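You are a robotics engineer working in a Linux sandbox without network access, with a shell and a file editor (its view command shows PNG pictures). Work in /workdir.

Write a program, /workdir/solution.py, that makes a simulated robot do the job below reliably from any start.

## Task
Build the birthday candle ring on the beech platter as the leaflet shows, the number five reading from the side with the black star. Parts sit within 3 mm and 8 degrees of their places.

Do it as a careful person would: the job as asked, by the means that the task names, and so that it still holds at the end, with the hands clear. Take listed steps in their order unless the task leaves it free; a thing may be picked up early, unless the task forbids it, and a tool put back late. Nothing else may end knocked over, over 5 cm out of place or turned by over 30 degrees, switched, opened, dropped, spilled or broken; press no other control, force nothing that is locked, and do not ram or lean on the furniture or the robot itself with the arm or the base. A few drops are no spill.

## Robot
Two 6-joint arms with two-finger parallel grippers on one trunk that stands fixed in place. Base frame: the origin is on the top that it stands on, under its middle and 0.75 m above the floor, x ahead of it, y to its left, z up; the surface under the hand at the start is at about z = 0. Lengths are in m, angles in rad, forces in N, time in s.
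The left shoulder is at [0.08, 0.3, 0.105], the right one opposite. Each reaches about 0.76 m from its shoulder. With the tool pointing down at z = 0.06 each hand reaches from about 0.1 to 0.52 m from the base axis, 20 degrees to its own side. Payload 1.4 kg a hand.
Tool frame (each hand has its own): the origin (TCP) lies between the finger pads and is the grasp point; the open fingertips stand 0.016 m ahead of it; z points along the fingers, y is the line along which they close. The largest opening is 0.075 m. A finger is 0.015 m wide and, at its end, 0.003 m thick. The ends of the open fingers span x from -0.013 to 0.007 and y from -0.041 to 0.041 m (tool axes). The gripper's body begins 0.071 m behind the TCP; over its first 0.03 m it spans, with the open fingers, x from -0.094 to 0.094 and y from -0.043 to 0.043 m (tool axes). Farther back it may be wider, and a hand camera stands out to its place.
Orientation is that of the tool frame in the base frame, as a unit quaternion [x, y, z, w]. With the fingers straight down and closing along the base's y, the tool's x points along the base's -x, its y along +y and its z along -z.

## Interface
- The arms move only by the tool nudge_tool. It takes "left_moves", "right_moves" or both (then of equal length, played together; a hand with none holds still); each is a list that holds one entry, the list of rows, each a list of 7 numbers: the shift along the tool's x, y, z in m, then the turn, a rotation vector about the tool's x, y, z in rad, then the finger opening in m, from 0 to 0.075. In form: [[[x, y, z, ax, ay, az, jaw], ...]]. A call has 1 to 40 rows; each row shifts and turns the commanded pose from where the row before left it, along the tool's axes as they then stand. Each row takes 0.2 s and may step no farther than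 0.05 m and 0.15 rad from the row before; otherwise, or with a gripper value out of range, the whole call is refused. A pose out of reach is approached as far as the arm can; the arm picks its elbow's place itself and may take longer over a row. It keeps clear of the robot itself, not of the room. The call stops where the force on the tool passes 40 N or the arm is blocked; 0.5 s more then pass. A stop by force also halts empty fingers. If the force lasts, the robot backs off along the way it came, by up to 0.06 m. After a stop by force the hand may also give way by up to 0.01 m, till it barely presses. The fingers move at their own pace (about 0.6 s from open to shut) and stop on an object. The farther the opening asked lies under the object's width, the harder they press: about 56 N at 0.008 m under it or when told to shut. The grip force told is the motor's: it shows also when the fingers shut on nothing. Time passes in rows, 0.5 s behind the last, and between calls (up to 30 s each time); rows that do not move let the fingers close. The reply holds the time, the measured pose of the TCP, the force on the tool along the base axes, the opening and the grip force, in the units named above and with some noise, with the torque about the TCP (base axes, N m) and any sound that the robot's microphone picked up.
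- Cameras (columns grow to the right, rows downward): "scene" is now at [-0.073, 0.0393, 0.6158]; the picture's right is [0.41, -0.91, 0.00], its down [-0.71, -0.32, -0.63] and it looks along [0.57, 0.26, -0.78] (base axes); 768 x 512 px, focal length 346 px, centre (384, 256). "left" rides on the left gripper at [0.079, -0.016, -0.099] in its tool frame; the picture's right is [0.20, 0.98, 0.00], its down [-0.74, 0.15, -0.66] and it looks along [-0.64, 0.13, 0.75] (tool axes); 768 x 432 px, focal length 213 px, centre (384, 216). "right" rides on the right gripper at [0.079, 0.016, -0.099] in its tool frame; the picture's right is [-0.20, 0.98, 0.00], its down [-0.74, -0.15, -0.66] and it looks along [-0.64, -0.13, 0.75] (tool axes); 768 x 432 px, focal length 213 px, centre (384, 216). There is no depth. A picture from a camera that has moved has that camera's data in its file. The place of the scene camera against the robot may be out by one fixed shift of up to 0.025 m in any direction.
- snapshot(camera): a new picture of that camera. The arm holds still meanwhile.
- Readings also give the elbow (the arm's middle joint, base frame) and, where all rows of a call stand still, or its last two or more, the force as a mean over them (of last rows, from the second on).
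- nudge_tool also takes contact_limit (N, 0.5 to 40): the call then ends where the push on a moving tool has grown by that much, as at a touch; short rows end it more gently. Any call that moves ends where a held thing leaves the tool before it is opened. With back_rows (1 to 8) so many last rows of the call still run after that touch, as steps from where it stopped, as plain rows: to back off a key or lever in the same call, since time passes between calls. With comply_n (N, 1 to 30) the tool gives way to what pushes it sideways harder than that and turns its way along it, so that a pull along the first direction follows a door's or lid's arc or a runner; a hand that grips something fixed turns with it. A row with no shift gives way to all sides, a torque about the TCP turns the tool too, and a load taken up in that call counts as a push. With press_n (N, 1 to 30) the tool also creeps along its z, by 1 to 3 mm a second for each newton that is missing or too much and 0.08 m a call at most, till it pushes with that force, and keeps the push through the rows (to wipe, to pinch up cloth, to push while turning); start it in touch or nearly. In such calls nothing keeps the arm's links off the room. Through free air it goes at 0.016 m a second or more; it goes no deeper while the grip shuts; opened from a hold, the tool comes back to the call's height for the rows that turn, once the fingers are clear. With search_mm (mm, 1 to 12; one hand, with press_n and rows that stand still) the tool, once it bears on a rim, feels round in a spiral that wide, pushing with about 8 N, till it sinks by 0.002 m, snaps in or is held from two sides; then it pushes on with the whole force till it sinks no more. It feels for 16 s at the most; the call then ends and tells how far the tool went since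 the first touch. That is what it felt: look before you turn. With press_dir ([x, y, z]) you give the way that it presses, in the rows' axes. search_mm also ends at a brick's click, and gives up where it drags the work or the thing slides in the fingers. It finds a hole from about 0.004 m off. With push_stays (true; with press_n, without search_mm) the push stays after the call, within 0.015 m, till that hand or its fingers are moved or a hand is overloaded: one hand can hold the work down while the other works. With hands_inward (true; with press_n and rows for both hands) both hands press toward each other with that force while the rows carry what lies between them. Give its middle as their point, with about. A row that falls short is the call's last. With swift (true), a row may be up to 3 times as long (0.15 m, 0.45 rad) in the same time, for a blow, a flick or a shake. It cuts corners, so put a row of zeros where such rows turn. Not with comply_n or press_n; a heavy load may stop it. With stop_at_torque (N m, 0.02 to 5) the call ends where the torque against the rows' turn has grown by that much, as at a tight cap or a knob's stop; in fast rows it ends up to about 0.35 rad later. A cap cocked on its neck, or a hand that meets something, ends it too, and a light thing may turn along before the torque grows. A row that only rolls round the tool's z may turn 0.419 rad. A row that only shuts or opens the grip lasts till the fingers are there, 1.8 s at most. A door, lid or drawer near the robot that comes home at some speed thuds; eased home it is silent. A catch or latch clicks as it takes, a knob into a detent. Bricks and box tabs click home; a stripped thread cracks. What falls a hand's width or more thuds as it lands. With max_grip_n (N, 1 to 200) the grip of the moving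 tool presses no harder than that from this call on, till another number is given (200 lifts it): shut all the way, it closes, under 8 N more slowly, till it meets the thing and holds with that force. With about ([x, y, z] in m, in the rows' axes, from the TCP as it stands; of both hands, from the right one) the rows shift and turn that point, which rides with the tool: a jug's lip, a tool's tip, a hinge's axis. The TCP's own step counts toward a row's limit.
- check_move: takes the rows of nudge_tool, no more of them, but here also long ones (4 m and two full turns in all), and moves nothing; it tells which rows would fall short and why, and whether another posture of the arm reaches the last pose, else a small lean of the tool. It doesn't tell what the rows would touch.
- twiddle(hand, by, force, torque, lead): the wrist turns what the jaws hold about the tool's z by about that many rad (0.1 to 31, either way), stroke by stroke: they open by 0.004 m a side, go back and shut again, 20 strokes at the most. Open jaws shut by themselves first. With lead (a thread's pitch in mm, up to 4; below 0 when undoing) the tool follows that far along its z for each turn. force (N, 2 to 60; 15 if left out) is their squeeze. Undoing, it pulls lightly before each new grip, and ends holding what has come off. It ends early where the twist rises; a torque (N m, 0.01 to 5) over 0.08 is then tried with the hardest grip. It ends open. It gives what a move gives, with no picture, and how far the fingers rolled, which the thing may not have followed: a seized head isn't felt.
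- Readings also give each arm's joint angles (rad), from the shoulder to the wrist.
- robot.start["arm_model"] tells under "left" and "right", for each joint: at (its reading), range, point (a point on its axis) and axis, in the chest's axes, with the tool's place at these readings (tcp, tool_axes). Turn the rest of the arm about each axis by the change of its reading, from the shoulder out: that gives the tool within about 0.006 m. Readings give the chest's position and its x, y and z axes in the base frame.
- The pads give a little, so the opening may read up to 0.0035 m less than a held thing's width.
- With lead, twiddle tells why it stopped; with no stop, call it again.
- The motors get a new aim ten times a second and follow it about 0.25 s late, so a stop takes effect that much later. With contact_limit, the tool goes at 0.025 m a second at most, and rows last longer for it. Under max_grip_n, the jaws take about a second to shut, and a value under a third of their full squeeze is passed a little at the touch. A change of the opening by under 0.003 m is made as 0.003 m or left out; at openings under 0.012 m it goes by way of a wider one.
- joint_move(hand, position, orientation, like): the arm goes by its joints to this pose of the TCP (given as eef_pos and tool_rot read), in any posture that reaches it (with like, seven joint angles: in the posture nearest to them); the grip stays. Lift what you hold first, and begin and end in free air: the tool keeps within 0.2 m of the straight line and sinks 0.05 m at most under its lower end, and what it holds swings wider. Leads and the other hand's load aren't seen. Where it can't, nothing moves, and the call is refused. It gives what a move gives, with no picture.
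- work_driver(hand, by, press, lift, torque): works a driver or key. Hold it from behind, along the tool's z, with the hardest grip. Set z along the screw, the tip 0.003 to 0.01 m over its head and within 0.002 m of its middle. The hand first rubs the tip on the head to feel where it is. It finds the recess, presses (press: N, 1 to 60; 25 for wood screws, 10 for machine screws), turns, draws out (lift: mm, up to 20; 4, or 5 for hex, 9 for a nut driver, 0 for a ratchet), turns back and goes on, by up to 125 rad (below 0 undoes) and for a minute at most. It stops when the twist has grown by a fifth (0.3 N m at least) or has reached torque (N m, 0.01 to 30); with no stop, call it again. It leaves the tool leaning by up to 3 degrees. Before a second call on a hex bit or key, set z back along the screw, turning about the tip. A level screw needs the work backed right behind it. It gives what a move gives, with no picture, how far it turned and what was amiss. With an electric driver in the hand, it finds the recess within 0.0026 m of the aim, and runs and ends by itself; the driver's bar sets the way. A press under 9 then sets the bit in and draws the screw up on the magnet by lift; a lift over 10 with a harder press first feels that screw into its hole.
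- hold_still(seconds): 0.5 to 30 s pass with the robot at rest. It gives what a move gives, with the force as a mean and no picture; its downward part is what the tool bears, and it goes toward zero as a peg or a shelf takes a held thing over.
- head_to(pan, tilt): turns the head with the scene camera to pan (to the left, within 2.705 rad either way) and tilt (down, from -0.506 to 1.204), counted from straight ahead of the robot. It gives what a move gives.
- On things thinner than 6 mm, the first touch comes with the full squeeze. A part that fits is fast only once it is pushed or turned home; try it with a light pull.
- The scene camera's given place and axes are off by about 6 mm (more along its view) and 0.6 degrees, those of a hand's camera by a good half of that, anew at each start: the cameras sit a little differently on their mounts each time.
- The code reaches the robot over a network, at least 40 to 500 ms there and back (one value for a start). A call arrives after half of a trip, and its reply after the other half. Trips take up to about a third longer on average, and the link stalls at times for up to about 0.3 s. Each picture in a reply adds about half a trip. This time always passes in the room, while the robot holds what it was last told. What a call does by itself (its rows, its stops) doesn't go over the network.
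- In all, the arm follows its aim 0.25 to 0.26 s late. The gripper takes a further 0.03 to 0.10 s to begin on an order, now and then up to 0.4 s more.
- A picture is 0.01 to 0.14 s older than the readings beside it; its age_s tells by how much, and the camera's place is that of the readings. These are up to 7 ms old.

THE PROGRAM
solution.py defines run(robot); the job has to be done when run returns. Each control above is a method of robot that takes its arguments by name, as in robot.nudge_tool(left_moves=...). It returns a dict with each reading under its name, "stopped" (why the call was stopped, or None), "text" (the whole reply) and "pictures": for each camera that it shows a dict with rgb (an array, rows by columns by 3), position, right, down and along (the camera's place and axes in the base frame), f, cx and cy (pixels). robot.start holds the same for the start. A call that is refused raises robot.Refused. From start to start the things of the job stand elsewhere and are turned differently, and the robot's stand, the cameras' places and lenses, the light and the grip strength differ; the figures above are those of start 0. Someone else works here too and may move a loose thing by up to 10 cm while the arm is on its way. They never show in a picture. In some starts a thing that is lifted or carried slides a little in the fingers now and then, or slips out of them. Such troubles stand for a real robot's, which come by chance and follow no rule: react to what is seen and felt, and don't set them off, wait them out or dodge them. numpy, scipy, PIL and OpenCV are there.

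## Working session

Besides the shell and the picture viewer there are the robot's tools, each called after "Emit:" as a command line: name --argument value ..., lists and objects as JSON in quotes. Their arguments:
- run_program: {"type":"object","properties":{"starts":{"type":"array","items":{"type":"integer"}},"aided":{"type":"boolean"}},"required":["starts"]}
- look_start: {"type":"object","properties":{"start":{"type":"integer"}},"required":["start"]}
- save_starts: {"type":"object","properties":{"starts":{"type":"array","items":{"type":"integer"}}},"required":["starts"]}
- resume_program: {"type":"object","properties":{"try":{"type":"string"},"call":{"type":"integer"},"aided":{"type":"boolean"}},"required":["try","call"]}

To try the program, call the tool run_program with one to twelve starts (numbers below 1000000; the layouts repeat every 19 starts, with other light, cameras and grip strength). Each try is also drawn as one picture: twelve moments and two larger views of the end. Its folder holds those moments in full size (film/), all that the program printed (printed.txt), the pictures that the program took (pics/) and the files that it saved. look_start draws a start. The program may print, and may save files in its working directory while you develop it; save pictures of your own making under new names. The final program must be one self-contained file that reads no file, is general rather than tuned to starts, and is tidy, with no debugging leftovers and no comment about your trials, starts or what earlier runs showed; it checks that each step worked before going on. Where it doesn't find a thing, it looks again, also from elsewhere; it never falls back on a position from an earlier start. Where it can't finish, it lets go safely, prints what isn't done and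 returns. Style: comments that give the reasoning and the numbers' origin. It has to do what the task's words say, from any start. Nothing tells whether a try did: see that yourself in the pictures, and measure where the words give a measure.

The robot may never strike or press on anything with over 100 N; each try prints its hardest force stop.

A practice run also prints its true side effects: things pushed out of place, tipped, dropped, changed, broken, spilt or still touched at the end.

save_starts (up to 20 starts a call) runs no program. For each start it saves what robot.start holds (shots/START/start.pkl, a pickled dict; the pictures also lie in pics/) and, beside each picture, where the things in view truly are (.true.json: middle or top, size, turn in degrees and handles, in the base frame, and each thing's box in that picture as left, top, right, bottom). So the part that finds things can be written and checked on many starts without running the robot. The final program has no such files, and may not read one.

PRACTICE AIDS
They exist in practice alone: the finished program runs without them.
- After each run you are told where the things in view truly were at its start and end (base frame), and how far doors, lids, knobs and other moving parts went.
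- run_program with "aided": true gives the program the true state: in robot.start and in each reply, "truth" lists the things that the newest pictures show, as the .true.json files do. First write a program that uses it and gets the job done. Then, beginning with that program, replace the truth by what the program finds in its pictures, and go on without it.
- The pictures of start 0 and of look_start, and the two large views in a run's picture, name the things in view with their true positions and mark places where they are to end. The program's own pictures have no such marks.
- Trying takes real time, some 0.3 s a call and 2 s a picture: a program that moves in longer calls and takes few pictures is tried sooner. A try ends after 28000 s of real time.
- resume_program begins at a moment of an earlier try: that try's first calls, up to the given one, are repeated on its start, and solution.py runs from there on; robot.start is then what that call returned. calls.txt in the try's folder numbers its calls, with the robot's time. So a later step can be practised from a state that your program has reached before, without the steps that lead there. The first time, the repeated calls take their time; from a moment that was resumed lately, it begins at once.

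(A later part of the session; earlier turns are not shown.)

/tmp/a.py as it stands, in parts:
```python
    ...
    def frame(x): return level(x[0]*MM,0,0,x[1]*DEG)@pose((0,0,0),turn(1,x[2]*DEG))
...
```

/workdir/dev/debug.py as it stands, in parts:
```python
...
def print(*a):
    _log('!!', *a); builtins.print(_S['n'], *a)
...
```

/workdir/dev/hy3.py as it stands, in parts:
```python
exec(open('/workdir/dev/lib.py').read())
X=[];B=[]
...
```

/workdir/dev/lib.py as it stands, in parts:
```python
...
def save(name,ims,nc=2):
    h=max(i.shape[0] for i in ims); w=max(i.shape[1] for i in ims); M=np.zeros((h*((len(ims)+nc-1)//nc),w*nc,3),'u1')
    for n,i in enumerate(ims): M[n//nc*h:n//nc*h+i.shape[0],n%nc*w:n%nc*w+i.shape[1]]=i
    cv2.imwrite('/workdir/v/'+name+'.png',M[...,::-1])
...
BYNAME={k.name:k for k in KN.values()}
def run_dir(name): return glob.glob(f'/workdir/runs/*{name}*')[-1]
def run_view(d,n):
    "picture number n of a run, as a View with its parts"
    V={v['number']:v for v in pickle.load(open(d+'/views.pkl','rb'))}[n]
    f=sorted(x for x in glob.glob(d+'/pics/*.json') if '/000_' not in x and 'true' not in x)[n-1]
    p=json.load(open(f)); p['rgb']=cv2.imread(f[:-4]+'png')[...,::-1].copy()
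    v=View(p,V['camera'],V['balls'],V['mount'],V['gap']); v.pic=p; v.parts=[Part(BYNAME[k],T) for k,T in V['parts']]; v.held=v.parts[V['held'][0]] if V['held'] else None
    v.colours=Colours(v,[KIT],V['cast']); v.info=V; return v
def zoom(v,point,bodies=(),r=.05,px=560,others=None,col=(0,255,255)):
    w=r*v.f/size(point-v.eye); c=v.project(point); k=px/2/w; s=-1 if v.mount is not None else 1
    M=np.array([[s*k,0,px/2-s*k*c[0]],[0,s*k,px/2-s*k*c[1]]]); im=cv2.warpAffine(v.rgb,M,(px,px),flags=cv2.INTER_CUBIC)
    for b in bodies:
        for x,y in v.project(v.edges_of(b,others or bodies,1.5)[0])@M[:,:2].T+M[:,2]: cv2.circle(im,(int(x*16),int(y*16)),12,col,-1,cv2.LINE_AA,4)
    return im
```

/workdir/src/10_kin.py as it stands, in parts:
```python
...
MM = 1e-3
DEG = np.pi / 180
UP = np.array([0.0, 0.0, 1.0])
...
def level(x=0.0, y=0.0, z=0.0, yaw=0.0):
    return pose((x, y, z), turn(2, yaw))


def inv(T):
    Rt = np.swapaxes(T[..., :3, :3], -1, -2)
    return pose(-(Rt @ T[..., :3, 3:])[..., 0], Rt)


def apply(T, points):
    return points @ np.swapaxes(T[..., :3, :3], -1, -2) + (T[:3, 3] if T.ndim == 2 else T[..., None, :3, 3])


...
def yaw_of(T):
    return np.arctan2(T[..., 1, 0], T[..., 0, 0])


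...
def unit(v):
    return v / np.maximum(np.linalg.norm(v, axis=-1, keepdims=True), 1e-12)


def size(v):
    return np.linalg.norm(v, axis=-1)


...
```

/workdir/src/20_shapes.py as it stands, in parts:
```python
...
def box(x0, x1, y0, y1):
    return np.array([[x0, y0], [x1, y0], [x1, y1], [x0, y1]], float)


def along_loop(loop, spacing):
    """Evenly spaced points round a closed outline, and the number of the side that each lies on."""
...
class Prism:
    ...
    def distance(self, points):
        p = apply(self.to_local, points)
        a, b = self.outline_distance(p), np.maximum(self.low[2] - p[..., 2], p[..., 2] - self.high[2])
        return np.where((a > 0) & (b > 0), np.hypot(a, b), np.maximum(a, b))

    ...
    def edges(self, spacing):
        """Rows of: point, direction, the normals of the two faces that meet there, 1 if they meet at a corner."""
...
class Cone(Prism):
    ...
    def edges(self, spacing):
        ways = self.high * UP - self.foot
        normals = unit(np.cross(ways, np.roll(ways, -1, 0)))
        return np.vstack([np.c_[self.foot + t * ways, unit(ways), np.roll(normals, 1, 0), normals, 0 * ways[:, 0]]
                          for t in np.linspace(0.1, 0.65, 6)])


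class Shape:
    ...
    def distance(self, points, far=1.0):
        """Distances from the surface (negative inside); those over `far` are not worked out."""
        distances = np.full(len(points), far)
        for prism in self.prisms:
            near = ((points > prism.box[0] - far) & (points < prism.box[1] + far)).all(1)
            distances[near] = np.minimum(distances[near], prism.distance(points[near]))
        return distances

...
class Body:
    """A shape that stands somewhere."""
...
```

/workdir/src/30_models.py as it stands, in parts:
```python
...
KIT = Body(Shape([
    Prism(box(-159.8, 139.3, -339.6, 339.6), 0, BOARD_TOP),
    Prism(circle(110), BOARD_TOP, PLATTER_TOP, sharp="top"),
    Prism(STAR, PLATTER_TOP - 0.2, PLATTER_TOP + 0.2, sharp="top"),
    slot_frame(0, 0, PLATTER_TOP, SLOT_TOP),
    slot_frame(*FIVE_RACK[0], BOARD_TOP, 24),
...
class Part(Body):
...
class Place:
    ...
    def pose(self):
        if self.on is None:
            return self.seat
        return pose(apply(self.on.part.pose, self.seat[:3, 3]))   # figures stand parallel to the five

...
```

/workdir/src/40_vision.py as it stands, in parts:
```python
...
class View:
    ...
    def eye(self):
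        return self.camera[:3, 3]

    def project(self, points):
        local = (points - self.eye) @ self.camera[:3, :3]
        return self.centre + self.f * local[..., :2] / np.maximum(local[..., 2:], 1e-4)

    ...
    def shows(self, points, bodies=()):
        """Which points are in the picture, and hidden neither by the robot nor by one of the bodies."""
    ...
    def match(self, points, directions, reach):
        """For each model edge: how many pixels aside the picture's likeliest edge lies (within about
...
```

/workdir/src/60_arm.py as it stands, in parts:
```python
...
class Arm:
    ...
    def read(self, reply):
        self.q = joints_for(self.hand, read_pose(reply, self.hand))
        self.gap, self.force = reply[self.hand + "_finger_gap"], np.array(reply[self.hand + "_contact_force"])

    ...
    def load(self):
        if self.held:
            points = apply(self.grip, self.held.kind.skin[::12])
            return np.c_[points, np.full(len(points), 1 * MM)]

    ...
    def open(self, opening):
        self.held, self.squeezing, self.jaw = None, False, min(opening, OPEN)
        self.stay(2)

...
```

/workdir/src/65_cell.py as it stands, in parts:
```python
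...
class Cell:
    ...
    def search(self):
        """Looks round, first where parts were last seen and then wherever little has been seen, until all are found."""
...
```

```bash
cd /workdir; ls runs/011_start40 runs/012_start42 | head -40; grep -n "^PUT\|RELEASE\|^!!\|SEARCH" runs/011_start40/log.txt | cut -c1-150; grep -n "look c" runs/011_start40/log.txt | tail -1
```

```text
runs/011_start40:
calls.txt
film
film.png
log.txt
pics
printed.txt
solution.py
views.pkl

runs/012_start42:
calls.txt
film
film.png
hyst.pkl
pics
printed.txt
solution.py
4:SEARCH ['red quarter', 'yellow quarter', 'blue quarter', 'green quarter', 'five', 'cup', 'cup', 'cup', 'cup', 'cup', 'flower', 'tree', 'heart', 'can
51:PUT red quarter [53.7 53.7 27.5] rim 33.9
71:RELEASE held-home [0.  0.4 1.3] [ 0.2 -0.3 -0.1]
88:PUT yellow quarter [ 53.7 -53.7  27.5] rim 33.9
106:RELEASE held-home [-0.1  0.6  0.1] [ 0.2 -0.1  0.3]
112:!! yellow quarter: the yellow quarter doesn't stand as it should
113:SEARCH ['yellow quarter']
135:PUT blue quarter [-53.7  53.7  27.5] rim 33.9
152:RELEASE held-home [ 0.5 -0.2  2.3] [ 0.2 -0.2  0.1]
167:PUT green quarter [-53.7 -53.7  27.5] rim 33.9
185:RELEASE held-home [0.7 0.1 2.3] [ 0.2 -0.3 -0. ]
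200:PUT five [ 0.   0.  27.5] rim 41.0
285:!! five: the five doesn't go in
287:PUT rack [-132.  -95.   11.] rim 24.0
289:PUT rack [-132.  -95.   11.] rim 24.0
294:SEARCH ['five']
316:PUT five [ 0.   0.  27.5] rim 41.0
347:RELEASE held-home [10.2 -0.2  0.8] [-0.2 -2.5  0.2]
362:PUT cup at 22.5 degrees [77.6 32.  34.8] rim 45.3
379:RELEASE held-home [-0.6  1.   0.6] [ 0.4 -0.3  0.1]
386:!! cup at 22.5 degrees: the cup at 22.5 degrees doesn't stand as it should
387:SEARCH ['cup']
409:PUT cup at 22.5 degrees [77.4 32.8 34.8] rim 45.3
421:!! cup at 22.5 degrees: the hand met something
423:PUT rack [-110.  264.   11.] rim 21.3
440:RELEASE held-home [ 0.5  0.8 -2.4] [ 0.5 -0.2 -0.1]
446:SEARCH ['cup']
481:PUT cup at -22.5 degrees [ 77.6 -31.7  35.5] rim 46.0
516:RELEASE held-home [ 0.1 -1.9 -0.2] [-0.4 -0.4 -0.1]
532:PUT cup at 67.5 degrees [32.4 77.6 34.9] rim 45.4
551:RELEASE held-home [0.3 0.2 0.5] [ 0.1 -0.6  0.2]
567:PUT cup at -67.5 degrees [ 32.6 -76.6  35.8] rim 46.3
585:RELEASE held-home [-0.4 -0.3 -2.7] [ 0.  -0.1 -0.3]
601:PUT cup at -157.5 degrees [-76.1 -31.9  34.8] rim 45.3
619:RELEASE held-home [0.1 1.3 0.7] [ 0.2  0.  -0.1]
637:PUT flower at 157.5 degrees [-76.   32.6  34.9] rim 45.4
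669:RELEASE held-home [-0.4 -1.3  0.6] [0.  0.2 0.2]
686:PUT tree at -112.5 degrees [-31.  -76.4  34.9] rim 45.4
735:RELEASE held-home [-0.7 -2.2  1.4] [-2.   0.1 -0.7]
751:PUT heart at 112.5 degrees [-31.2  77.   35. ] rim 45.5
798:RELEASE held-home [ 0.9 -2.2  0.7] [-0.6 -0.5  0.3]
816:PUT candle in the cup at 22.5 degrees [77.6 32.  49.1] rim 61.1
840:RELEASE held-home [-0.9  0.2  0.2] [-0.2 -0.   0. ]
855:PUT candle in the cup at -22.5 degrees [ 77.8 -31.7  49.8] rim 61.8
879:RELEASE held-home [-0.3 -0.2  0.5] [-0.  -0.3  0.3]
895:PUT candle in the cup at 67.5 degrees [33.2 78.  49.2] rim 61.2
909:RELEASE held-home [ 0.2 -0.3 -1.2] [ 0.2 -0.3 -0.1]
925:PUT candle in the cup at -67.5 degrees [ 32.3 -76.2  50. ] rim 62.0
946:RELEASE held-home [ 0.3  1.3 -2.3] [ 0.1 -0.2  0.2]
963:PUT candle in the cup at -157.5 degrees [-76.3 -31.6  49. ] rim 61.0
980:RELEASE held-home [-0.1  0.1 -0.6] [ 0.2 -0.3 -0.2]
987:!! the ring is built
983:  look c694 p162 sup0.57 n1955 blur1.44 trim [-0.4  0.5 -1.3] [-0.1 -0.4 -0. ] cpu0.4 
```

```bash
cd /workdir; python3 - <<'E'
import json,glob
f=sorted(glob.glob('shots/2/pics/*scene.true.json'))[0]
D=json.load(open(f))
print(type(D), D.keys() if isinstance(D,dict) else '')
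for t in (D['things'] if isinstance(D,dict) and 'things' in D else D): print(t)
E
```

```text
<class 'dict'> dict_keys(['time_s', 'things'])
{'name': 'beech platter', 'centre': [0.315, 0.366, 0.026], 'size': [0.22, 0.22, 0.03], 'yaw': -89.0, 'tilt': 0, 'foot_top_z': [0.011, 0.041], 'box': [318, 168, 400, 254]}
{'name': 'red ring quarter', 'centre': [0.334, 0.131, 0.02], 'size': [0.14, 0.053, 0.018], 'yaw': -89.0, 'tilt': 0, 'foot_top_z': [0.011, 0.029], 'box': [420, 233, 488, 273]}
{'name': 'yellow ring quarter', 'centre': [0.402, 0.603, 0.02], 'size': [0.14, 0.053, 0.018], 'yaw': -89.0, 'tilt': 0, 'foot_top_z': [0.011, 0.029]}
{'name': 'green ring quarter', 'centre': [0.322, 0.601, 0.02], 'size': [0.14, 0.053, 0.018], 'yaw': -89.0, 'tilt': 0, 'foot_top_z': [0.011, 0.029], 'box': [238, 152, 272, 179]}
{'name': 'blue ring quarter', 'centre': [0.414, 0.133, 0.02], 'size': [0.14, 0.053, 0.018], 'yaw': -89.0, 'tilt': 0, 'foot_top_z': [0.011, 0.029], 'box': [437, 205, 503, 243]}
{'name': 'candle cup', 'centre': [0.16, 0.495, 0.024], 'size': [0.024, 0.024, 0.026], 'yaw': 175.0, 'tilt': 0, 'foot_top_z': [0.011, 0.037], 'box': [241, 224, 255, 240]}
{'name': 'birthday candle', 'centre': [0.253, 0.224, 0.047], 'size': [0.012, 0.012, 0.072], 'yaw': -89.0, 'tilt': 0, 'foot_top_z': [0.011, 0.083], 'box': [387, 240, 394, 261]}
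{'name': 'candle cup', 'centre': [0.132, 0.606, 0.013], 'size': [0.024, 0.024, 0.026], 'yaw': 126.0, 'tilt': 0, 'foot_top_z': [0.0, 0.026], 'box': [191, 215, 207, 230]}
{'name': 'birthday candle', 'centre': [0.254, 0.18, 0.047], 'size': [0.012, 0.012, 0.072], 'yaw': -89.0, 'tilt': 0, 'foot_top_z': [0.011, 0.083], 'box': [408, 248, 417, 271]}
{'name': 'candle cup', 'centre': [0.2, 0.573, 0.024], 'size': [0.024, 0.024, 0.026], 'yaw': -89.0, 'tilt': 0, 'foot_top_z': [0.011, 0.037], 'box': [226, 196, 240, 210]}
{'name': 'birthday candle', 'centre': [0.255, 0.136, 0.047], 'size': [0.012, 0.012, 0.072], 'yaw': -89.0, 'tilt': 0, 'foot_top_z': [0.011, 0.083], 'box': [429, 260, 440, 281]}
{'name': 'candle cup', 'centre': [0.094, 0.667, 0.013], 'size': [0.024, 0.024, 0.026], 'yaw': -98.0, 'tilt': 0, 'foot_top_z': [0.0, 0.026], 'box': [156, 215, 172, 230]}
{'name': 'birthday candle', 'centre': [0.256, 0.092, 0.047], 'size': [0.012, 0.012, 0.072], 'yaw': -89.0, 'tilt': 0, 'foot_top_z': [0.011, 0.083], 'box': [452, 270, 464, 292]}
{'name': 'candle cup', 'centre': [0.087, 0.463, 0.013], 'size': [0.024, 0.024, 0.026], 'yaw': -150.0, 'tilt': 0, 'foot_top_z': [0.0, 0.026], 'box': [228, 261, 244, 277]}
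{'name': 'birthday candle', 'centre': [0.257, 0.048, 0.047], 'size': [0.012, 0.012, 0.072], 'yaw': -89.0, 'tilt': 0, 'foot_top_z': [0.011, 0.083], 'box': [474, 282, 488, 303]}
{'name': 'heart figure', 'centre': [0.188, 0.193, 0.034], 'size': [0.04, 0.022, 0.047], 'yaw': -89.0, 'tilt': 0, 'foot_top_z': [0.011, 0.058], 'box': [376, 278, 399, 299]}
```

```bash
cd /workdir; cat > dev/ba3.py <<'E'
"""bundle adjustment of the models' rims: per prism and loop: dz of top/bottom, growth of top/bottom/side, and dx,dy for the kit's prisms"""
exec(open('/workdir/dev/lib.py').read())
import scipy.sparse as sp, scipy.sparse.linalg as spl
def tags(shape):
    if hasattr(shape,'tags'): return shape.tags
    d=np.array([np.abs(p.distance(shape.points)) for p in shape.prisms]); out=[]
    # owner: the prism whose own edge list has this point
    own={}
    for i,p in enumerate(shape.prisms):
        for sp_ in (1*MM,1.5*MM):
            for r in p.edges(sp_): own.setdefault(tuple(np.round(r[:9],6)),i)
    for pt,di,f,s in zip(shape.points,shape.directions,shape.first,shape.second):
        i=own[tuple(np.round(np.r_[pt,di,f],6))]; p=shape.prisms[i]; l=apply(p.to_local,pt); zl=p.frame[:3,2]
        loop=int(np.argmin([size(along_loop(L,.0005)[0]-l[:2]).min() for L in p.loops])>0) if len(p.loops)>1 else 0
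        typ='top' if f@zl>.99 else 'bot' if f@zl<-.99 else 'side'
        out.append((i,loop,typ,zl,s if typ!='side' else unit(f+s)))
    shape.tags=out; return out
def edge_ids(v,body,others,spacing=2):
    shape=body.shape; towards=apply(inv(body.pose),v.eye)-shape.points
    first,second=(towards*shape.first).sum(1)>0,(towards*shape.second).sum(1)>0
    k=np.flatnonzero((first!=second)|(first&second&shape.corner)); points=apply(body.pose,shape.points[k])
    cells=(np.clip(v.project(points),-9,999)//spacing).astype(int); _,single=np.unique(cells@(1,1024),return_index=True)
    single=single[v.shows(points[single],[body,*(b for b in others if b is not body)])]
    return k[single],(first!=second)[k[single]]
def solve(scenes,names,group=lambda n,i,loop,typ,sil:None,iters=4,verbose=True,maxd=.3):
    """scenes: list of (views, bodies(view)->list, free: dict body->prior sd (6))"""
    idx={}; prior=[]
    def col(key,sd):
        if key not in idx: idx[key]=len(idx); prior.append(sd)
        return idx[key]
    data=[]
    for si,(views,bodies_of,free) in enumerate(scenes):
        for vi,v in enumerate(views):
            bodies=bodies_of(v); cam=[col(('cam',si,vi,j),3*MM if j<3 else 1*DEG) for j in range(6)]
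            for b in bodies:
                if id(b.shape) not in names or b is getattr(v,'held',None): continue
                k,sil=edge_ids(v,b,bodies)
                if not len(k): continue
                near=size(apply(b.pose,b.shape.points[k])-v.eye)<maxd*(1.5 if b is KIT else 1); k,sil=k[near],sil[near]
                if not len(k): continue
                T=tags(b.shape); n=names[id(b.shape)]; pts=apply(b.pose,b.shape.points[k]); R=b.pose[:3,:3]; rows=[];cols=[];vec=[]
                def add(r,c,w): rows.append(r);cols.append(c);vec.append(w)
                for r,(kk,s) in enumerate(zip(k,sil)):
                    i,loop,typ,zl,out=T[kk]; g=group(n,i,loop,typ,s)
                    for key,what,sd in g:
                        add(r,col(key,sd),R@{'z':zl,'g':out,'x':np.eye(3)[0],'y':np.eye(3)[1],'r':unit(b.shape.prisms[i].box.mean(0)*(1,1,0)),'t':np.cross(UP,b.shape.prisms[i].box.mean(0))}[what])
                N=len(k); ar=np.arange(N); rows=[np.array(rows,int)];cols=[np.array(cols,int)];vec=[np.array(vec).reshape(-1,3)]
                for j in range(6):
                    e=np.eye(3)[j%3]; rows.append(ar);cols.append(np.full(N,cam[j]));vec.append(-np.tile(e,(N,1)) if j<3 else -np.cross(e,pts-v.eye))
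                    if b in free and free[b][j]>0:
                        rows.append(ar);cols.append(np.full(N,col(('body',id(b),j),free[b][j])));vec.append(np.tile(e,(N,1)) if j<3 else np.cross(e,pts-b.pose[:3,3]))
                data.append((v,pts,b.shape.directions[k]@R.T,np.concatenate(rows),np.concatenate(cols),np.vstack(vec),n,k))
    x=np.zeros(len(idx)); P=np.array(prior)**-2.
    for it,reach in enumerate((3,2.5,2,1.5,1.5,1.5)[:iters+2]):
        Js=[];rs=[];cs=[]
        for v,pts,dirs,rows,cols,vec,n,k in data:
            p=pts.copy(); np.add.at(p,rows,vec*x[cols,None]); off,clear,rates=v.match(p,dirs,reach)
            Js.append(sp.csr_matrix(((rates[rows]*vec).sum(1),(rows,cols)),shape=(len(p),len(x))));rs.append(off);cs.append(clear)
        J=sp.vstack(Js).tocsr();r=np.concatenate(rs);c=np.concatenate(cs);w=c
        for _ in range(4):
            H=(J.T@sp.diags(w)@J).toarray()*(2/reach)**2+np.diag(P); dx=np.linalg.solve(H,J.T@(w*r)*(2/reach)**2-P*x); m=r-J@dx; w=c/(1+(m/(.4*reach))**2)**2
        x+=dx
        if verbose: print('it',it,'n',len(r),'support %.3f'%np.mean(c*np.exp(-.5*(m/.6)**2)))
    C=np.sqrt(np.diag(np.linalg.inv(H))); cnt=np.array((abs(J)>0).T@w).ravel(); tot=np.array((abs(J)>0).T@np.ones(len(w))).ravel()
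    return {k:(x[i],C[i],cnt[i]/max(tot[i],1),tot[i]) for k,i in idx.items()}
def show(res):
    last=None
    for k in sorted(k for k in res if k[0] not in('cam','body')):
        v,sd,q,n=res[k]
        if n<15: continue
        if k[:2]!=last: print('\n',*k[:2],end=': '); last=k[:2]
        print('%s=%.2f(%.2f q%.1f)'%('.'.join(map(str,k[2:])),v/MM,sd/MM,q),end='  ')
    print()
E
cat > dev/ba4.py <<'E'
exec(open('/workdir/dev/ba3.py').read())
d=run_dir('011_start40'); V=pickle.load(open(d+'/views.pkl','rb'))
final=[Part(BYNAME[k],T) for k,T in V[-1]['parts']]
Z={'five':29,'cup':37,'candle':49,'tree':37,'heart':37,'flower':37}
for p in final:
    z=Z.get(p.kind.name,29)*MM; p.pose=level(*p.pose[:2,3],z,yaw_of(p.pose))
views=[]
for n in range(66,163):
    if V[n-1]['mount'] is None: continue
    v=run_view(d,n); bs=[KIT]
    for p in v.parts:
        m=[f for f in final if f.kind is p.kind and size((f.pose-p.pose)[:3,3])<4*MM and p is not v.held]
        if m: bs.append(m[0])
        else: q=Body(Shape.__new__(Shape),p.pose); q.shape.__dict__.update({k:x for k,x in p.shape.__dict__.items() if k!='tags'}); bs.append(q)
    v.bs=bs; views.append(v)
names={id(KIT.shape):'kit'}; names.update({id(k.shape):(k.name if k not in QUARTERS else 'quarter') for k in BYNAME.values()})
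def group(n,i,loop,typ,sil):
    L='hole' if loop else 'out'
    if n=='kit':
        if i==0: return [(('kit','board',typ,'g'),'g',1*MM)]+([(('kit','board',typ,'z'),'z',1*MM)] if typ=='bot' else [])
        nm=['board','platter','star','slot','fiverack','cuprack','candlerack','figrack','peg'][min(i,8)]
        o=[((n,nm,L,typ,'g'),'g',1*MM)]+([((n,nm,L,typ,'z'),'z',2*MM)] if typ!='side' else [])
        return o+[((n,nm,'x'),'x',2*MM),((n,nm,'y'),'y',2*MM)]+([((n,nm,'r'),'r',1*MM)] if nm=='peg' else [])
    return [((n,str(i),L,typ,'g'),'g',1*MM)]+([((n,str(i),L,typ,'z'),'z',2*MM)] if typ!='side' else [])
free={p:np.array([1*MM,1*MM,0,0,0,3*DEG]) for p in final}
res=solve([(views,lambda v:v.bs,free)],names,group); show(res)
for p in final: print(p.kind.name,p.pose[:3,3]/MM+[res.get(('body',id(p),j),[0])[0]/MM for j in range(3)], '%.1f'%((yaw_of(p.pose)+res.get(('body',id(p),5),[0])[0])/DEG))
E
time python3 dev/ba4.py
```

```text
Traceback (most recent call last):
  File "/workdir/dev/ba4.py", line 9, in <module>
    if V[n-1]['mount'] is None: continue
       ~^^^^^
IndexError: list index out of range

real	0m6.909s
user	0m6.933s
sys	0m0.891s
```

```bash
cd /workdir; sed -i 's/for n in range(66,163):/for n in range(66,163):\n    if n not in {x["number"] for x in V}: continue/; s/if V\[n-1\]\[.mount.\] is None: continue/if [x for x in V if x["number"]==n][0]["mount"] is None: continue/' dev/ba4.py; sed -n 340,350p runs/011_start40/log.txt | cut -c1-120; time python3 dev/ba4.py
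```

```text
   c247 t415 l rows1  tool[ -8.9  -0.7 119.2] foot[-0.2 -0.7 42.9] gap30.2 F[ 0.2 -0.3 -1. ]  
   c248 t416 l rows1  tool[ -8.9   0.7 118.7] foot[-0.5  0.3 42.4] gap30.2 F[-1.5 -2.4 -3. ]  
   c249 t416 l rows1  tool[ -8.4  -1.2 118.8] foot[-0.1 -1.6 42.5] gap30.2 F[ 0.5  1.4 -1.8]  
   c250 t417 l rows1  tool[ -8.4  -0.9 118.8] foot[-0.2 -0.9 42.5] gap30.2 F[-1.   0.1 -2. ]  
   c251 t419 l rows7 {'press_n': 6} tool[ -4.8   0.9 108.6] foot[ 4.9  0.8 32.4] gap30.2 F[-1.8 -2.1  5.8]  
   c252 t421 l rows5 {'press_n': 14} tool[ -1.3   0.1 102.8] foot[10.5 -0.2 27. ] gap30.5 F[-12.   -1.6  17.1]  
   c253 t422 l rows1  tool[ -1.4   0.1 104.2] foot[10.2 -0.2 28.3] gap30.2 F[-4.5 -1.5  2.6]  
RELEASE held-home [10.2 -0.2  0.8] [-0.2 -2.5  0.2]
   c254 t423 l rows2  tool[-5.  -0.3 99.7] gap41.3 F[-0.6  0.7  1.6]  
   c255 t424 l rows4  tool[ -6.2   0.2 126.1] gap41.3 F[-1.  -0.6 -2.5]  
  look c256 p60 sup0.54 n1218 blur1.45 trim [-2.  -0.2  0. ] [-0.1 -0.7  0.1] cpu0.2 
it 0 n 161751 support 0.714
it 1 n 161751 support 0.731
it 2 n 161751 support 0.733
it 3 n 161751 support 0.733
it 4 n 161751 support 0.733
it 5 n 161751 support 0.733

 candle 0: out.side.g=0.02(0.02 q0.6)  
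 candle 1: out.side.g=1.07(0.07 q0.4)  
 cup 0: hole.top.g=0.54(0.01 q0.7)  hole.top.z=0.14(0.02 q0.7)  out.bot.g=-0.08(0.02 q0.6)  out.bot.z=0.43(0.04 q0.6)  out.side.g=-0.05(0.01 q0.6)  out.top.g=0.06(0.01 q0.7)  out.top.z=-0.04(0.02 q0.7)  
 five 0: out.bot.g=-0.10(0.02 q0.6)  out.bot.z=-0.05(0.69 q0.6)  out.side.g=0.24(0.01 q0.5)  out.top.g=-0.11(0.01 q0.6)  out.top.z=0.16(0.69 q0.6)  
 five 1: out.bot.g=0.14(0.06 q0.2)  out.bot.z=0.92(0.69 q0.2)  out.side.g=-0.03(0.03 q0.5)  out.top.g=-1.76(0.06 q0.2)  out.top.z=-1.68(0.69 q0.2)  
 flower 0: out.bot.g=-0.21(0.03 q0.4)  out.bot.z=-0.14(0.04 q0.4)  out.side.g=0.41(0.03 q0.5)  out.top.g=-0.49(0.05 q0.5)  out.top.z=0.08(0.05 q0.5)  
 flower 1: out.bot.g=-0.30(0.08 q0.6)  out.bot.z=0.66(0.14 q0.6)  out.top.g=0.28(0.04 q0.6)  out.top.z=-0.43(0.10 q0.6)  
 heart 0: out.bot.g=-0.02(0.06 q0.6)  out.bot.z=-0.11(0.06 q0.6)  out.side.g=0.17(0.04 q0.5)  out.top.g=-0.20(0.05 q0.5)  out.top.z=0.10(0.06 q0.5)  
 heart 1: out.bot.g=-0.13(0.10 q0.6)  out.bot.z=0.81(0.18 q0.6)  out.top.g=0.20(0.06 q0.5)  out.top.z=-1.83(0.13 q0.5)  
 kit board: bot.g=-0.93(0.04 q0.3)  bot.z=-3.78(0.10 q0.3)  side.g=-1.36(0.19 q0.5)  top.g=-0.44(0.02 q0.8)  
 kit candlerack: hole.top.g=0.63(0.02 q0.5)  hole.top.z=0.32(0.04 q0.5)  out.side.g=-0.21(0.04 q0.5)  out.top.g=-0.09(0.01 q0.7)  out.top.z=0.23(0.03 q0.7)  x=0.00(0.02 q0.6)  y=0.52(0.05 q0.6)  
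 kit cuprack: hole.top.g=0.06(0.02 q0.7)  hole.top.z=0.26(0.04 q0.7)  out.side.g=-0.44(0.09 q0.3)  out.top.g=0.01(0.01 q0.7)  out.top.z=0.18(0.03 q0.7)  x=0.26(0.02 q0.7)  y=-0.48(0.05 q0.7)  
 kit figrack: hole.top.g=-0.15(0.03 q0.7)  hole.top.z=0.52(0.06 q0.7)  out.side.g=-0.29(0.05 q0.5)  out.top.g=-0.07(0.01 q0.7)  out.top.z=0.18(0.04 q0.7)  x=0.31(0.02 q0.7)  y=0.66(0.06 q0.7)  
 kit fiverack: hole.top.g=-0.17(0.02 q0.8)  hole.top.z=-1.50(0.04 q0.8)  out.side.g=-1.43(0.05 q0.3)  out.top.g=-0.77(0.01 q0.7)  out.top.z=-1.66(0.03 q0.7)  x=0.25(0.02 q0.7)  y=0.25(0.05 q0.7)  
 kit peg: out.top.g=0.24(0.08 q0.3)  out.top.z=-0.50(0.17 q0.3)  r=-0.23(0.07 q0.3)  x=0.88(0.09 q0.3)  y=0.79(0.08 q0.3)  
 kit platter: out.top.g=-1.05(0.02 q0.4)  out.top.z=-0.14(0.03 q0.4)  x=0.23(0.02 q0.4)  y=-0.17(0.04 q0.4)  
 kit slot: hole.top.g=3.18(0.19 q0.2)  hole.top.z=-2.44(0.28 q0.2)  out.side.g=-0.40(0.04 q0.4)  out.top.g=0.04(0.02 q0.5)  out.top.z=0.04(0.04 q0.5)  x=0.67(0.02 q0.5)  y=0.62(0.05 q0.5)  
 kit star: out.top.g=0.10(0.01 q0.7)  out.top.z=1.93(0.04 q0.7)  x=0.10(0.02 q0.7)  y=0.73(0.05 q0.7)  
 quarter 0: hole.bot.g=-0.93(0.19 q0.3)  hole.bot.z=1.21(0.78 q0.3)  hole.top.g=0.00(0.01 q0.5)  hole.top.z=0.65(0.03 q0.5)  out.bot.g=0.10(0.01 q0.6)  out.bot.z=1.35(0.03 q0.6)  out.side.g=-0.12(0.02 q0.5)  out.top.g=-0.01(0.01 q0.5)  out.top.z=0.27(0.01 q0.5)  
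 tree 0: out.bot.g=-0.07(0.03 q0.5)  out.bot.z=-0.05(0.03 q0.5)  out.side.g=0.15(0.02 q0.6)  out.top.g=-0.26(0.02 q0.5)  out.top.z=0.00(0.03 q0.5)  
 tree 1: out.bot.g=-0.07(0.06 q0.5)  out.bot.z=0.74(0.10 q0.5)  out.top.g=0.21(0.03 q0.5)  out.top.z=0.06(0.06 q0.5)  
red quarter [53.81 54.27 29.  ] 44.9
blue quarter [-52.41  54.3   29.  ] 135.0
green quarter [-52.27 -52.94  29.  ] -134.6
cup [-75.36 -30.59  37.  ] -73.4
cup [32.35 77.64 37.  ] -2.7
cup [ 31.95 -75.04  37.  ] -46.3
cup [ 77.04 -30.62  37.  ] 91.7
flower [-75.84  31.96  37.  ] 0.9
tree [-30.39 -75.88  37.  ] -0.9
heart [-30.78  77.17  37.  ] -1.4
candle [ 31.74 -75.    49.  ] 30.2
candle [32.78 77.13 49.  ] -29.2
candle [ 77.75 -31.36  49.  ] -45.8
candle [-74.5  -30.92  49.  ] 15.1
candle [76.5  32.63 49.  ] 43.8
yellow quarter [ 54.26 -52.45  29.  ] -45.3
five [ 0.8   1.03 29.  ] -0.0
cup [76.58 32.5  37.  ] 0.7
real	0m41.092s
user	0m42.858s
sys	0m0.931s
```

```bash
cd /workdir; cat > dev/z1.py <<'E'
exec(open('/workdir/dev/lib.py').read())
d=run_dir('011_start40')
import re
ims=[]
L=open(d+'/log.txt').read().split('\n')
def pic_after(tag,k):
    i=[j for j,l in enumerate(L) if l.startswith(tag)][0]
    return [int(re.search(r' p(\d+)',l).group(1)) for l in L[i:] if 'look c' in l][k]
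for tag,k,pt,r in (('PUT red',1,(54,54,34),.07),('PUT five',1,(0,0,45),.04),('PUT cup at 67',1,(32,77,50),.035),('PUT flower',1,(-76,32,50),.035),('PUT candle in the cup at 67',1,(32,77,63),.03),('TAKE five',0,(-132,-95,30),.05)):
    v=run_view(d,pic_after(tag,k)); ims.append(zoom(v,np.array(pt)*MM,r=r,px=520))
save('z1',ims,3)
E
python3 dev/z1.py
```

```text
(no output)
```

View /workdir/v/z1.png

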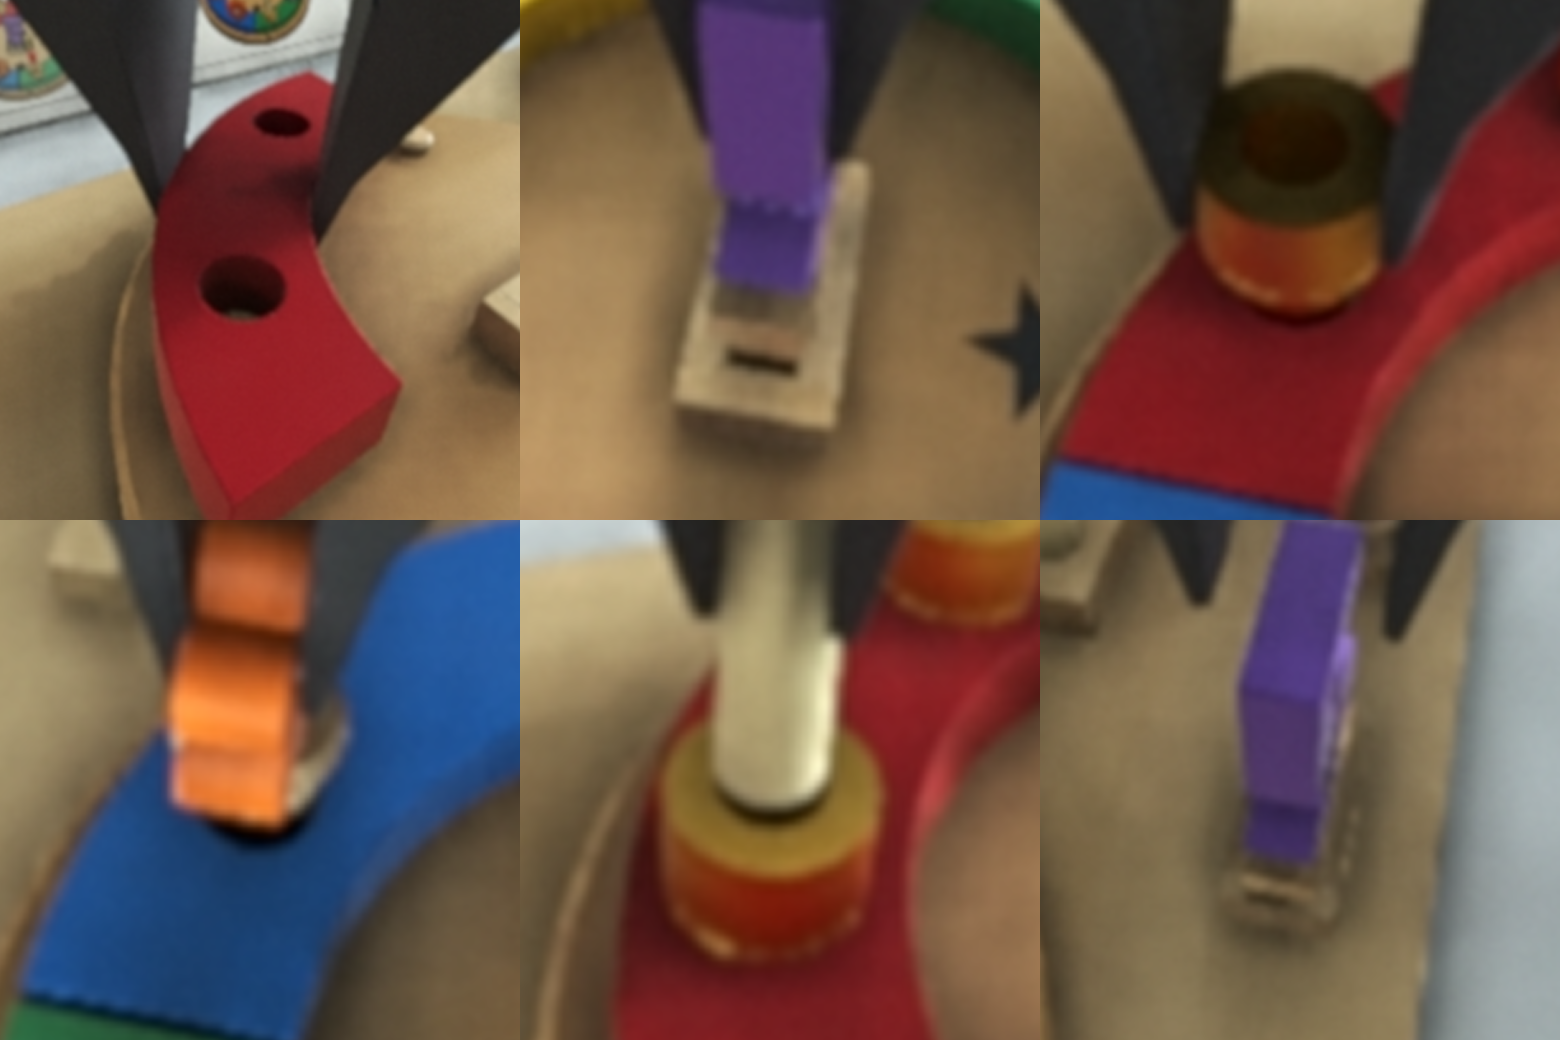

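```bash
cd /workdir; grep -n "KIT" src/*.py | cut -c1-170; python3 - <<'E'
import pickle
D=pickle.load(open('/workdir/cache/parts_21.pkl','rb')); print(type(D), D[:2] if isinstance(D,list) else D.keys())
import os; print(os.listdir('/workdir/cache')[:80])
E
cat dev/t8.py
```

```text
src/30_models.py:31:KIT = Body(Shape([
src/40_vision.py:141:    loop = KIT.shape.prisms[0].loops[0]
src/45_finding.py:68:    return [KIT] + [body for body in bodies if isinstance(body, Part) and body.kind in QUARTERS and body.place]
src/65_cell.py:26:    half, middle = (KIT.shape.high - KIT.shape.low)[:2] / 2, KIT.shape.middle * (1, 1, 0)
src/65_cell.py:59:        return [KIT, *self.parts]
src/65_cell.py:63:        fixed = [KIT, SURROUNDINGS, self.leaflet, Body(POLE, self.base)]
src/65_cell.py:100:                found.append((locate_camera(view, [KIT], np.linalg.inv(trust_of(12, 1)), 0.6), view))
src/65_cell.py:181:        merit = sharpness(points) @ weights * np.minimum(sharpness(KIT.shape.points[::60]).mean(1) / 0.3, 1) ** 2
src/70_planning.py:80:            depth = height_map(seat[None, :3, 3] + (0.009, 0, 0), [KIT], 0)[0] / MM - BOARD_TOP
src/70_planning.py:84:    heights = height_map((spots[:, None] + np.r_[ring, ring / 2]).reshape(-1, 3), [KIT], 0).reshape(len(spots), -1)
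src/70_planning.py:87:    room = np.min([body.distance(spots + 0.012 * UP, 0.15) for body in bodies if body is not KIT], 0) - size(ring[0])
<class 'list'> [('red quarter', array([[ 9.99996439e-01, -1.72689054e-03, -2.03461600e-03,
         1.48895762e-02],
       [ 1.72498236e-03,  9.99998071e-01, -9.39236501e-04,
        -2.35126878e-01],
       [ 2.03623404e-03,  9.35723480e-04,  9.99997489e-01,
         1.12592323e-02],
       [ 0.00000000e+00,  0.00000000e+00,  0.00000000e+00,
         1.00000000e+00]])), ('yellow quarter', array([[ 9.99993873e-01,  3.25477945e-03,  1.28842424e-03,
         9.55938609e-02],
       [-3.25369531e-03,  9.99994352e-01, -8.42650527e-04,
         2.35582136e-01],
       [-1.29115960e-03,  8.38453224e-04,  9.99998815e-01,
         1.09863165e-02],
       [ 0.00000000e+00,  0.00000000e+00,  0.00000000e+00,
         1.00000000e+00]]))]
['leaf_36.pkl', 'views_33.pkl', 'leaf_25.pkl', 'parts_19.pkl', 'views_21.pkl', 'parts_32.pkl', 'leaf_20.pkl', 'leaf_31.pkl', 'parts_33.pkl', 'views_32.pkl', 'parts_36.pkl', 'views_31.pkl', 'parts_28.pkl', 'leaf_26.pkl', 'leaf_30.pkl', 'parts_24.pkl', 'views_24.pkl', 'views_29.pkl', 'views_26.pkl', 'views_20.pkl', 'parts_20.pkl', 'parts_30.pkl', 'parts_26.pkl', 'views_27.pkl', 'views_22.pkl', 'parts_27.pkl', 'parts_25.pkl', 'views_30.pkl', 'leaf_27.pkl', 'views_28.pkl', 'parts_22.pkl', 'parts_23.pkl', 'leaf_22.pkl', 'parts_34.pkl', 'views_37.pkl', 'leaf_29.pkl', 'leaf_33.pkl', 'views_34.pkl', 'leaf_32.pkl', 'parts_35.pkl', 'leaf_28.pkl', 'leaf_37.pkl', 'views_19.pkl', 'leaf_19.pkl', 'parts_29.pkl', 'parts_31.pkl', 'parts_21.pkl', 'leaf_24.pkl', 'leaf_35.pkl', 'leaf_34.pkl', 'views_36.pkl', 'leaf_21.pkl', 'views_25.pkl', 'views_23.pkl', 'leaf_23.pkl', 'views_35.pkl', 'parts_37.pkl']
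exec(open('/workdir/dev/lib.py').read())
for st in map(int,sys.argv[1:]):
    vs,things,K=load_views(st); t=time.time(); votes=Votes(PAINTS); cast=np.zeros(2)
    for v in vs:
        v.colours=Colours(v,[KIT],cast); cast=v.colours.cast
        if v.located: votes.add(v)
    t1=time.time()-t; parts=[]
    for k in KN.values(): parts+=votes.find(k,5 if k in(CUP,CANDLE) else 1,[KIT,*parts])
    L,m=find_leaflet(votes.views).pose,0; pickle.dump(L,open(f'cache/leaf_{st}.pkl','wb'))
    print('start',st,len(parts),'%.1f %.1f'%(t1,time.time()-t),'leaf',L[:2,3]*1e3,'%.1f %.1f %.2f'%(yaw_of(L)/DEG,tilt_of(L)/DEG,m))
    for p in parts:
        c=[t for t in things if KN.get(t['name']) is p.kind]; t=min(c,key=lambda t:size(t['kit']-p.middle)) if c else None
        if p.fit.support<.5 or p.paint<.45 or t and (size(p.middle-t['kit'])>.004 or abs(tilt_of(p.pose)/DEG-t['tilt'])>4 or p.kind.turns<3 and abs(wrap((yaw_of(p.pose)-t['yaw']*DEG+yaw_of(K)-np.pi/2)*p.kind.turns))>.06*p.kind.turns): print('  ',p.kind.name[:6].ljust(6),'%.2f %d %4d paint %.2f'%(p.fit.support,p.fit.askew,p.fit.count,p.paint),(p.middle*1e3).round(),'tilt %.0f'%(tilt_of(p.pose)/DEG),t and ((p.middle-t['kit'])*1e3).round(1),t and t['tilt'],t and p.kind.turns<3 and round(wrap((yaw_of(p.pose)-t['yaw']*DEG+yaw_of(K)-np.pi/2)*p.kind.turns)/DEG/p.kind.turns))
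    pickle.dump([(p.kind.name,p.pose) for p in parts],open(f'cache/parts_{st}.pkl','wb'))
```

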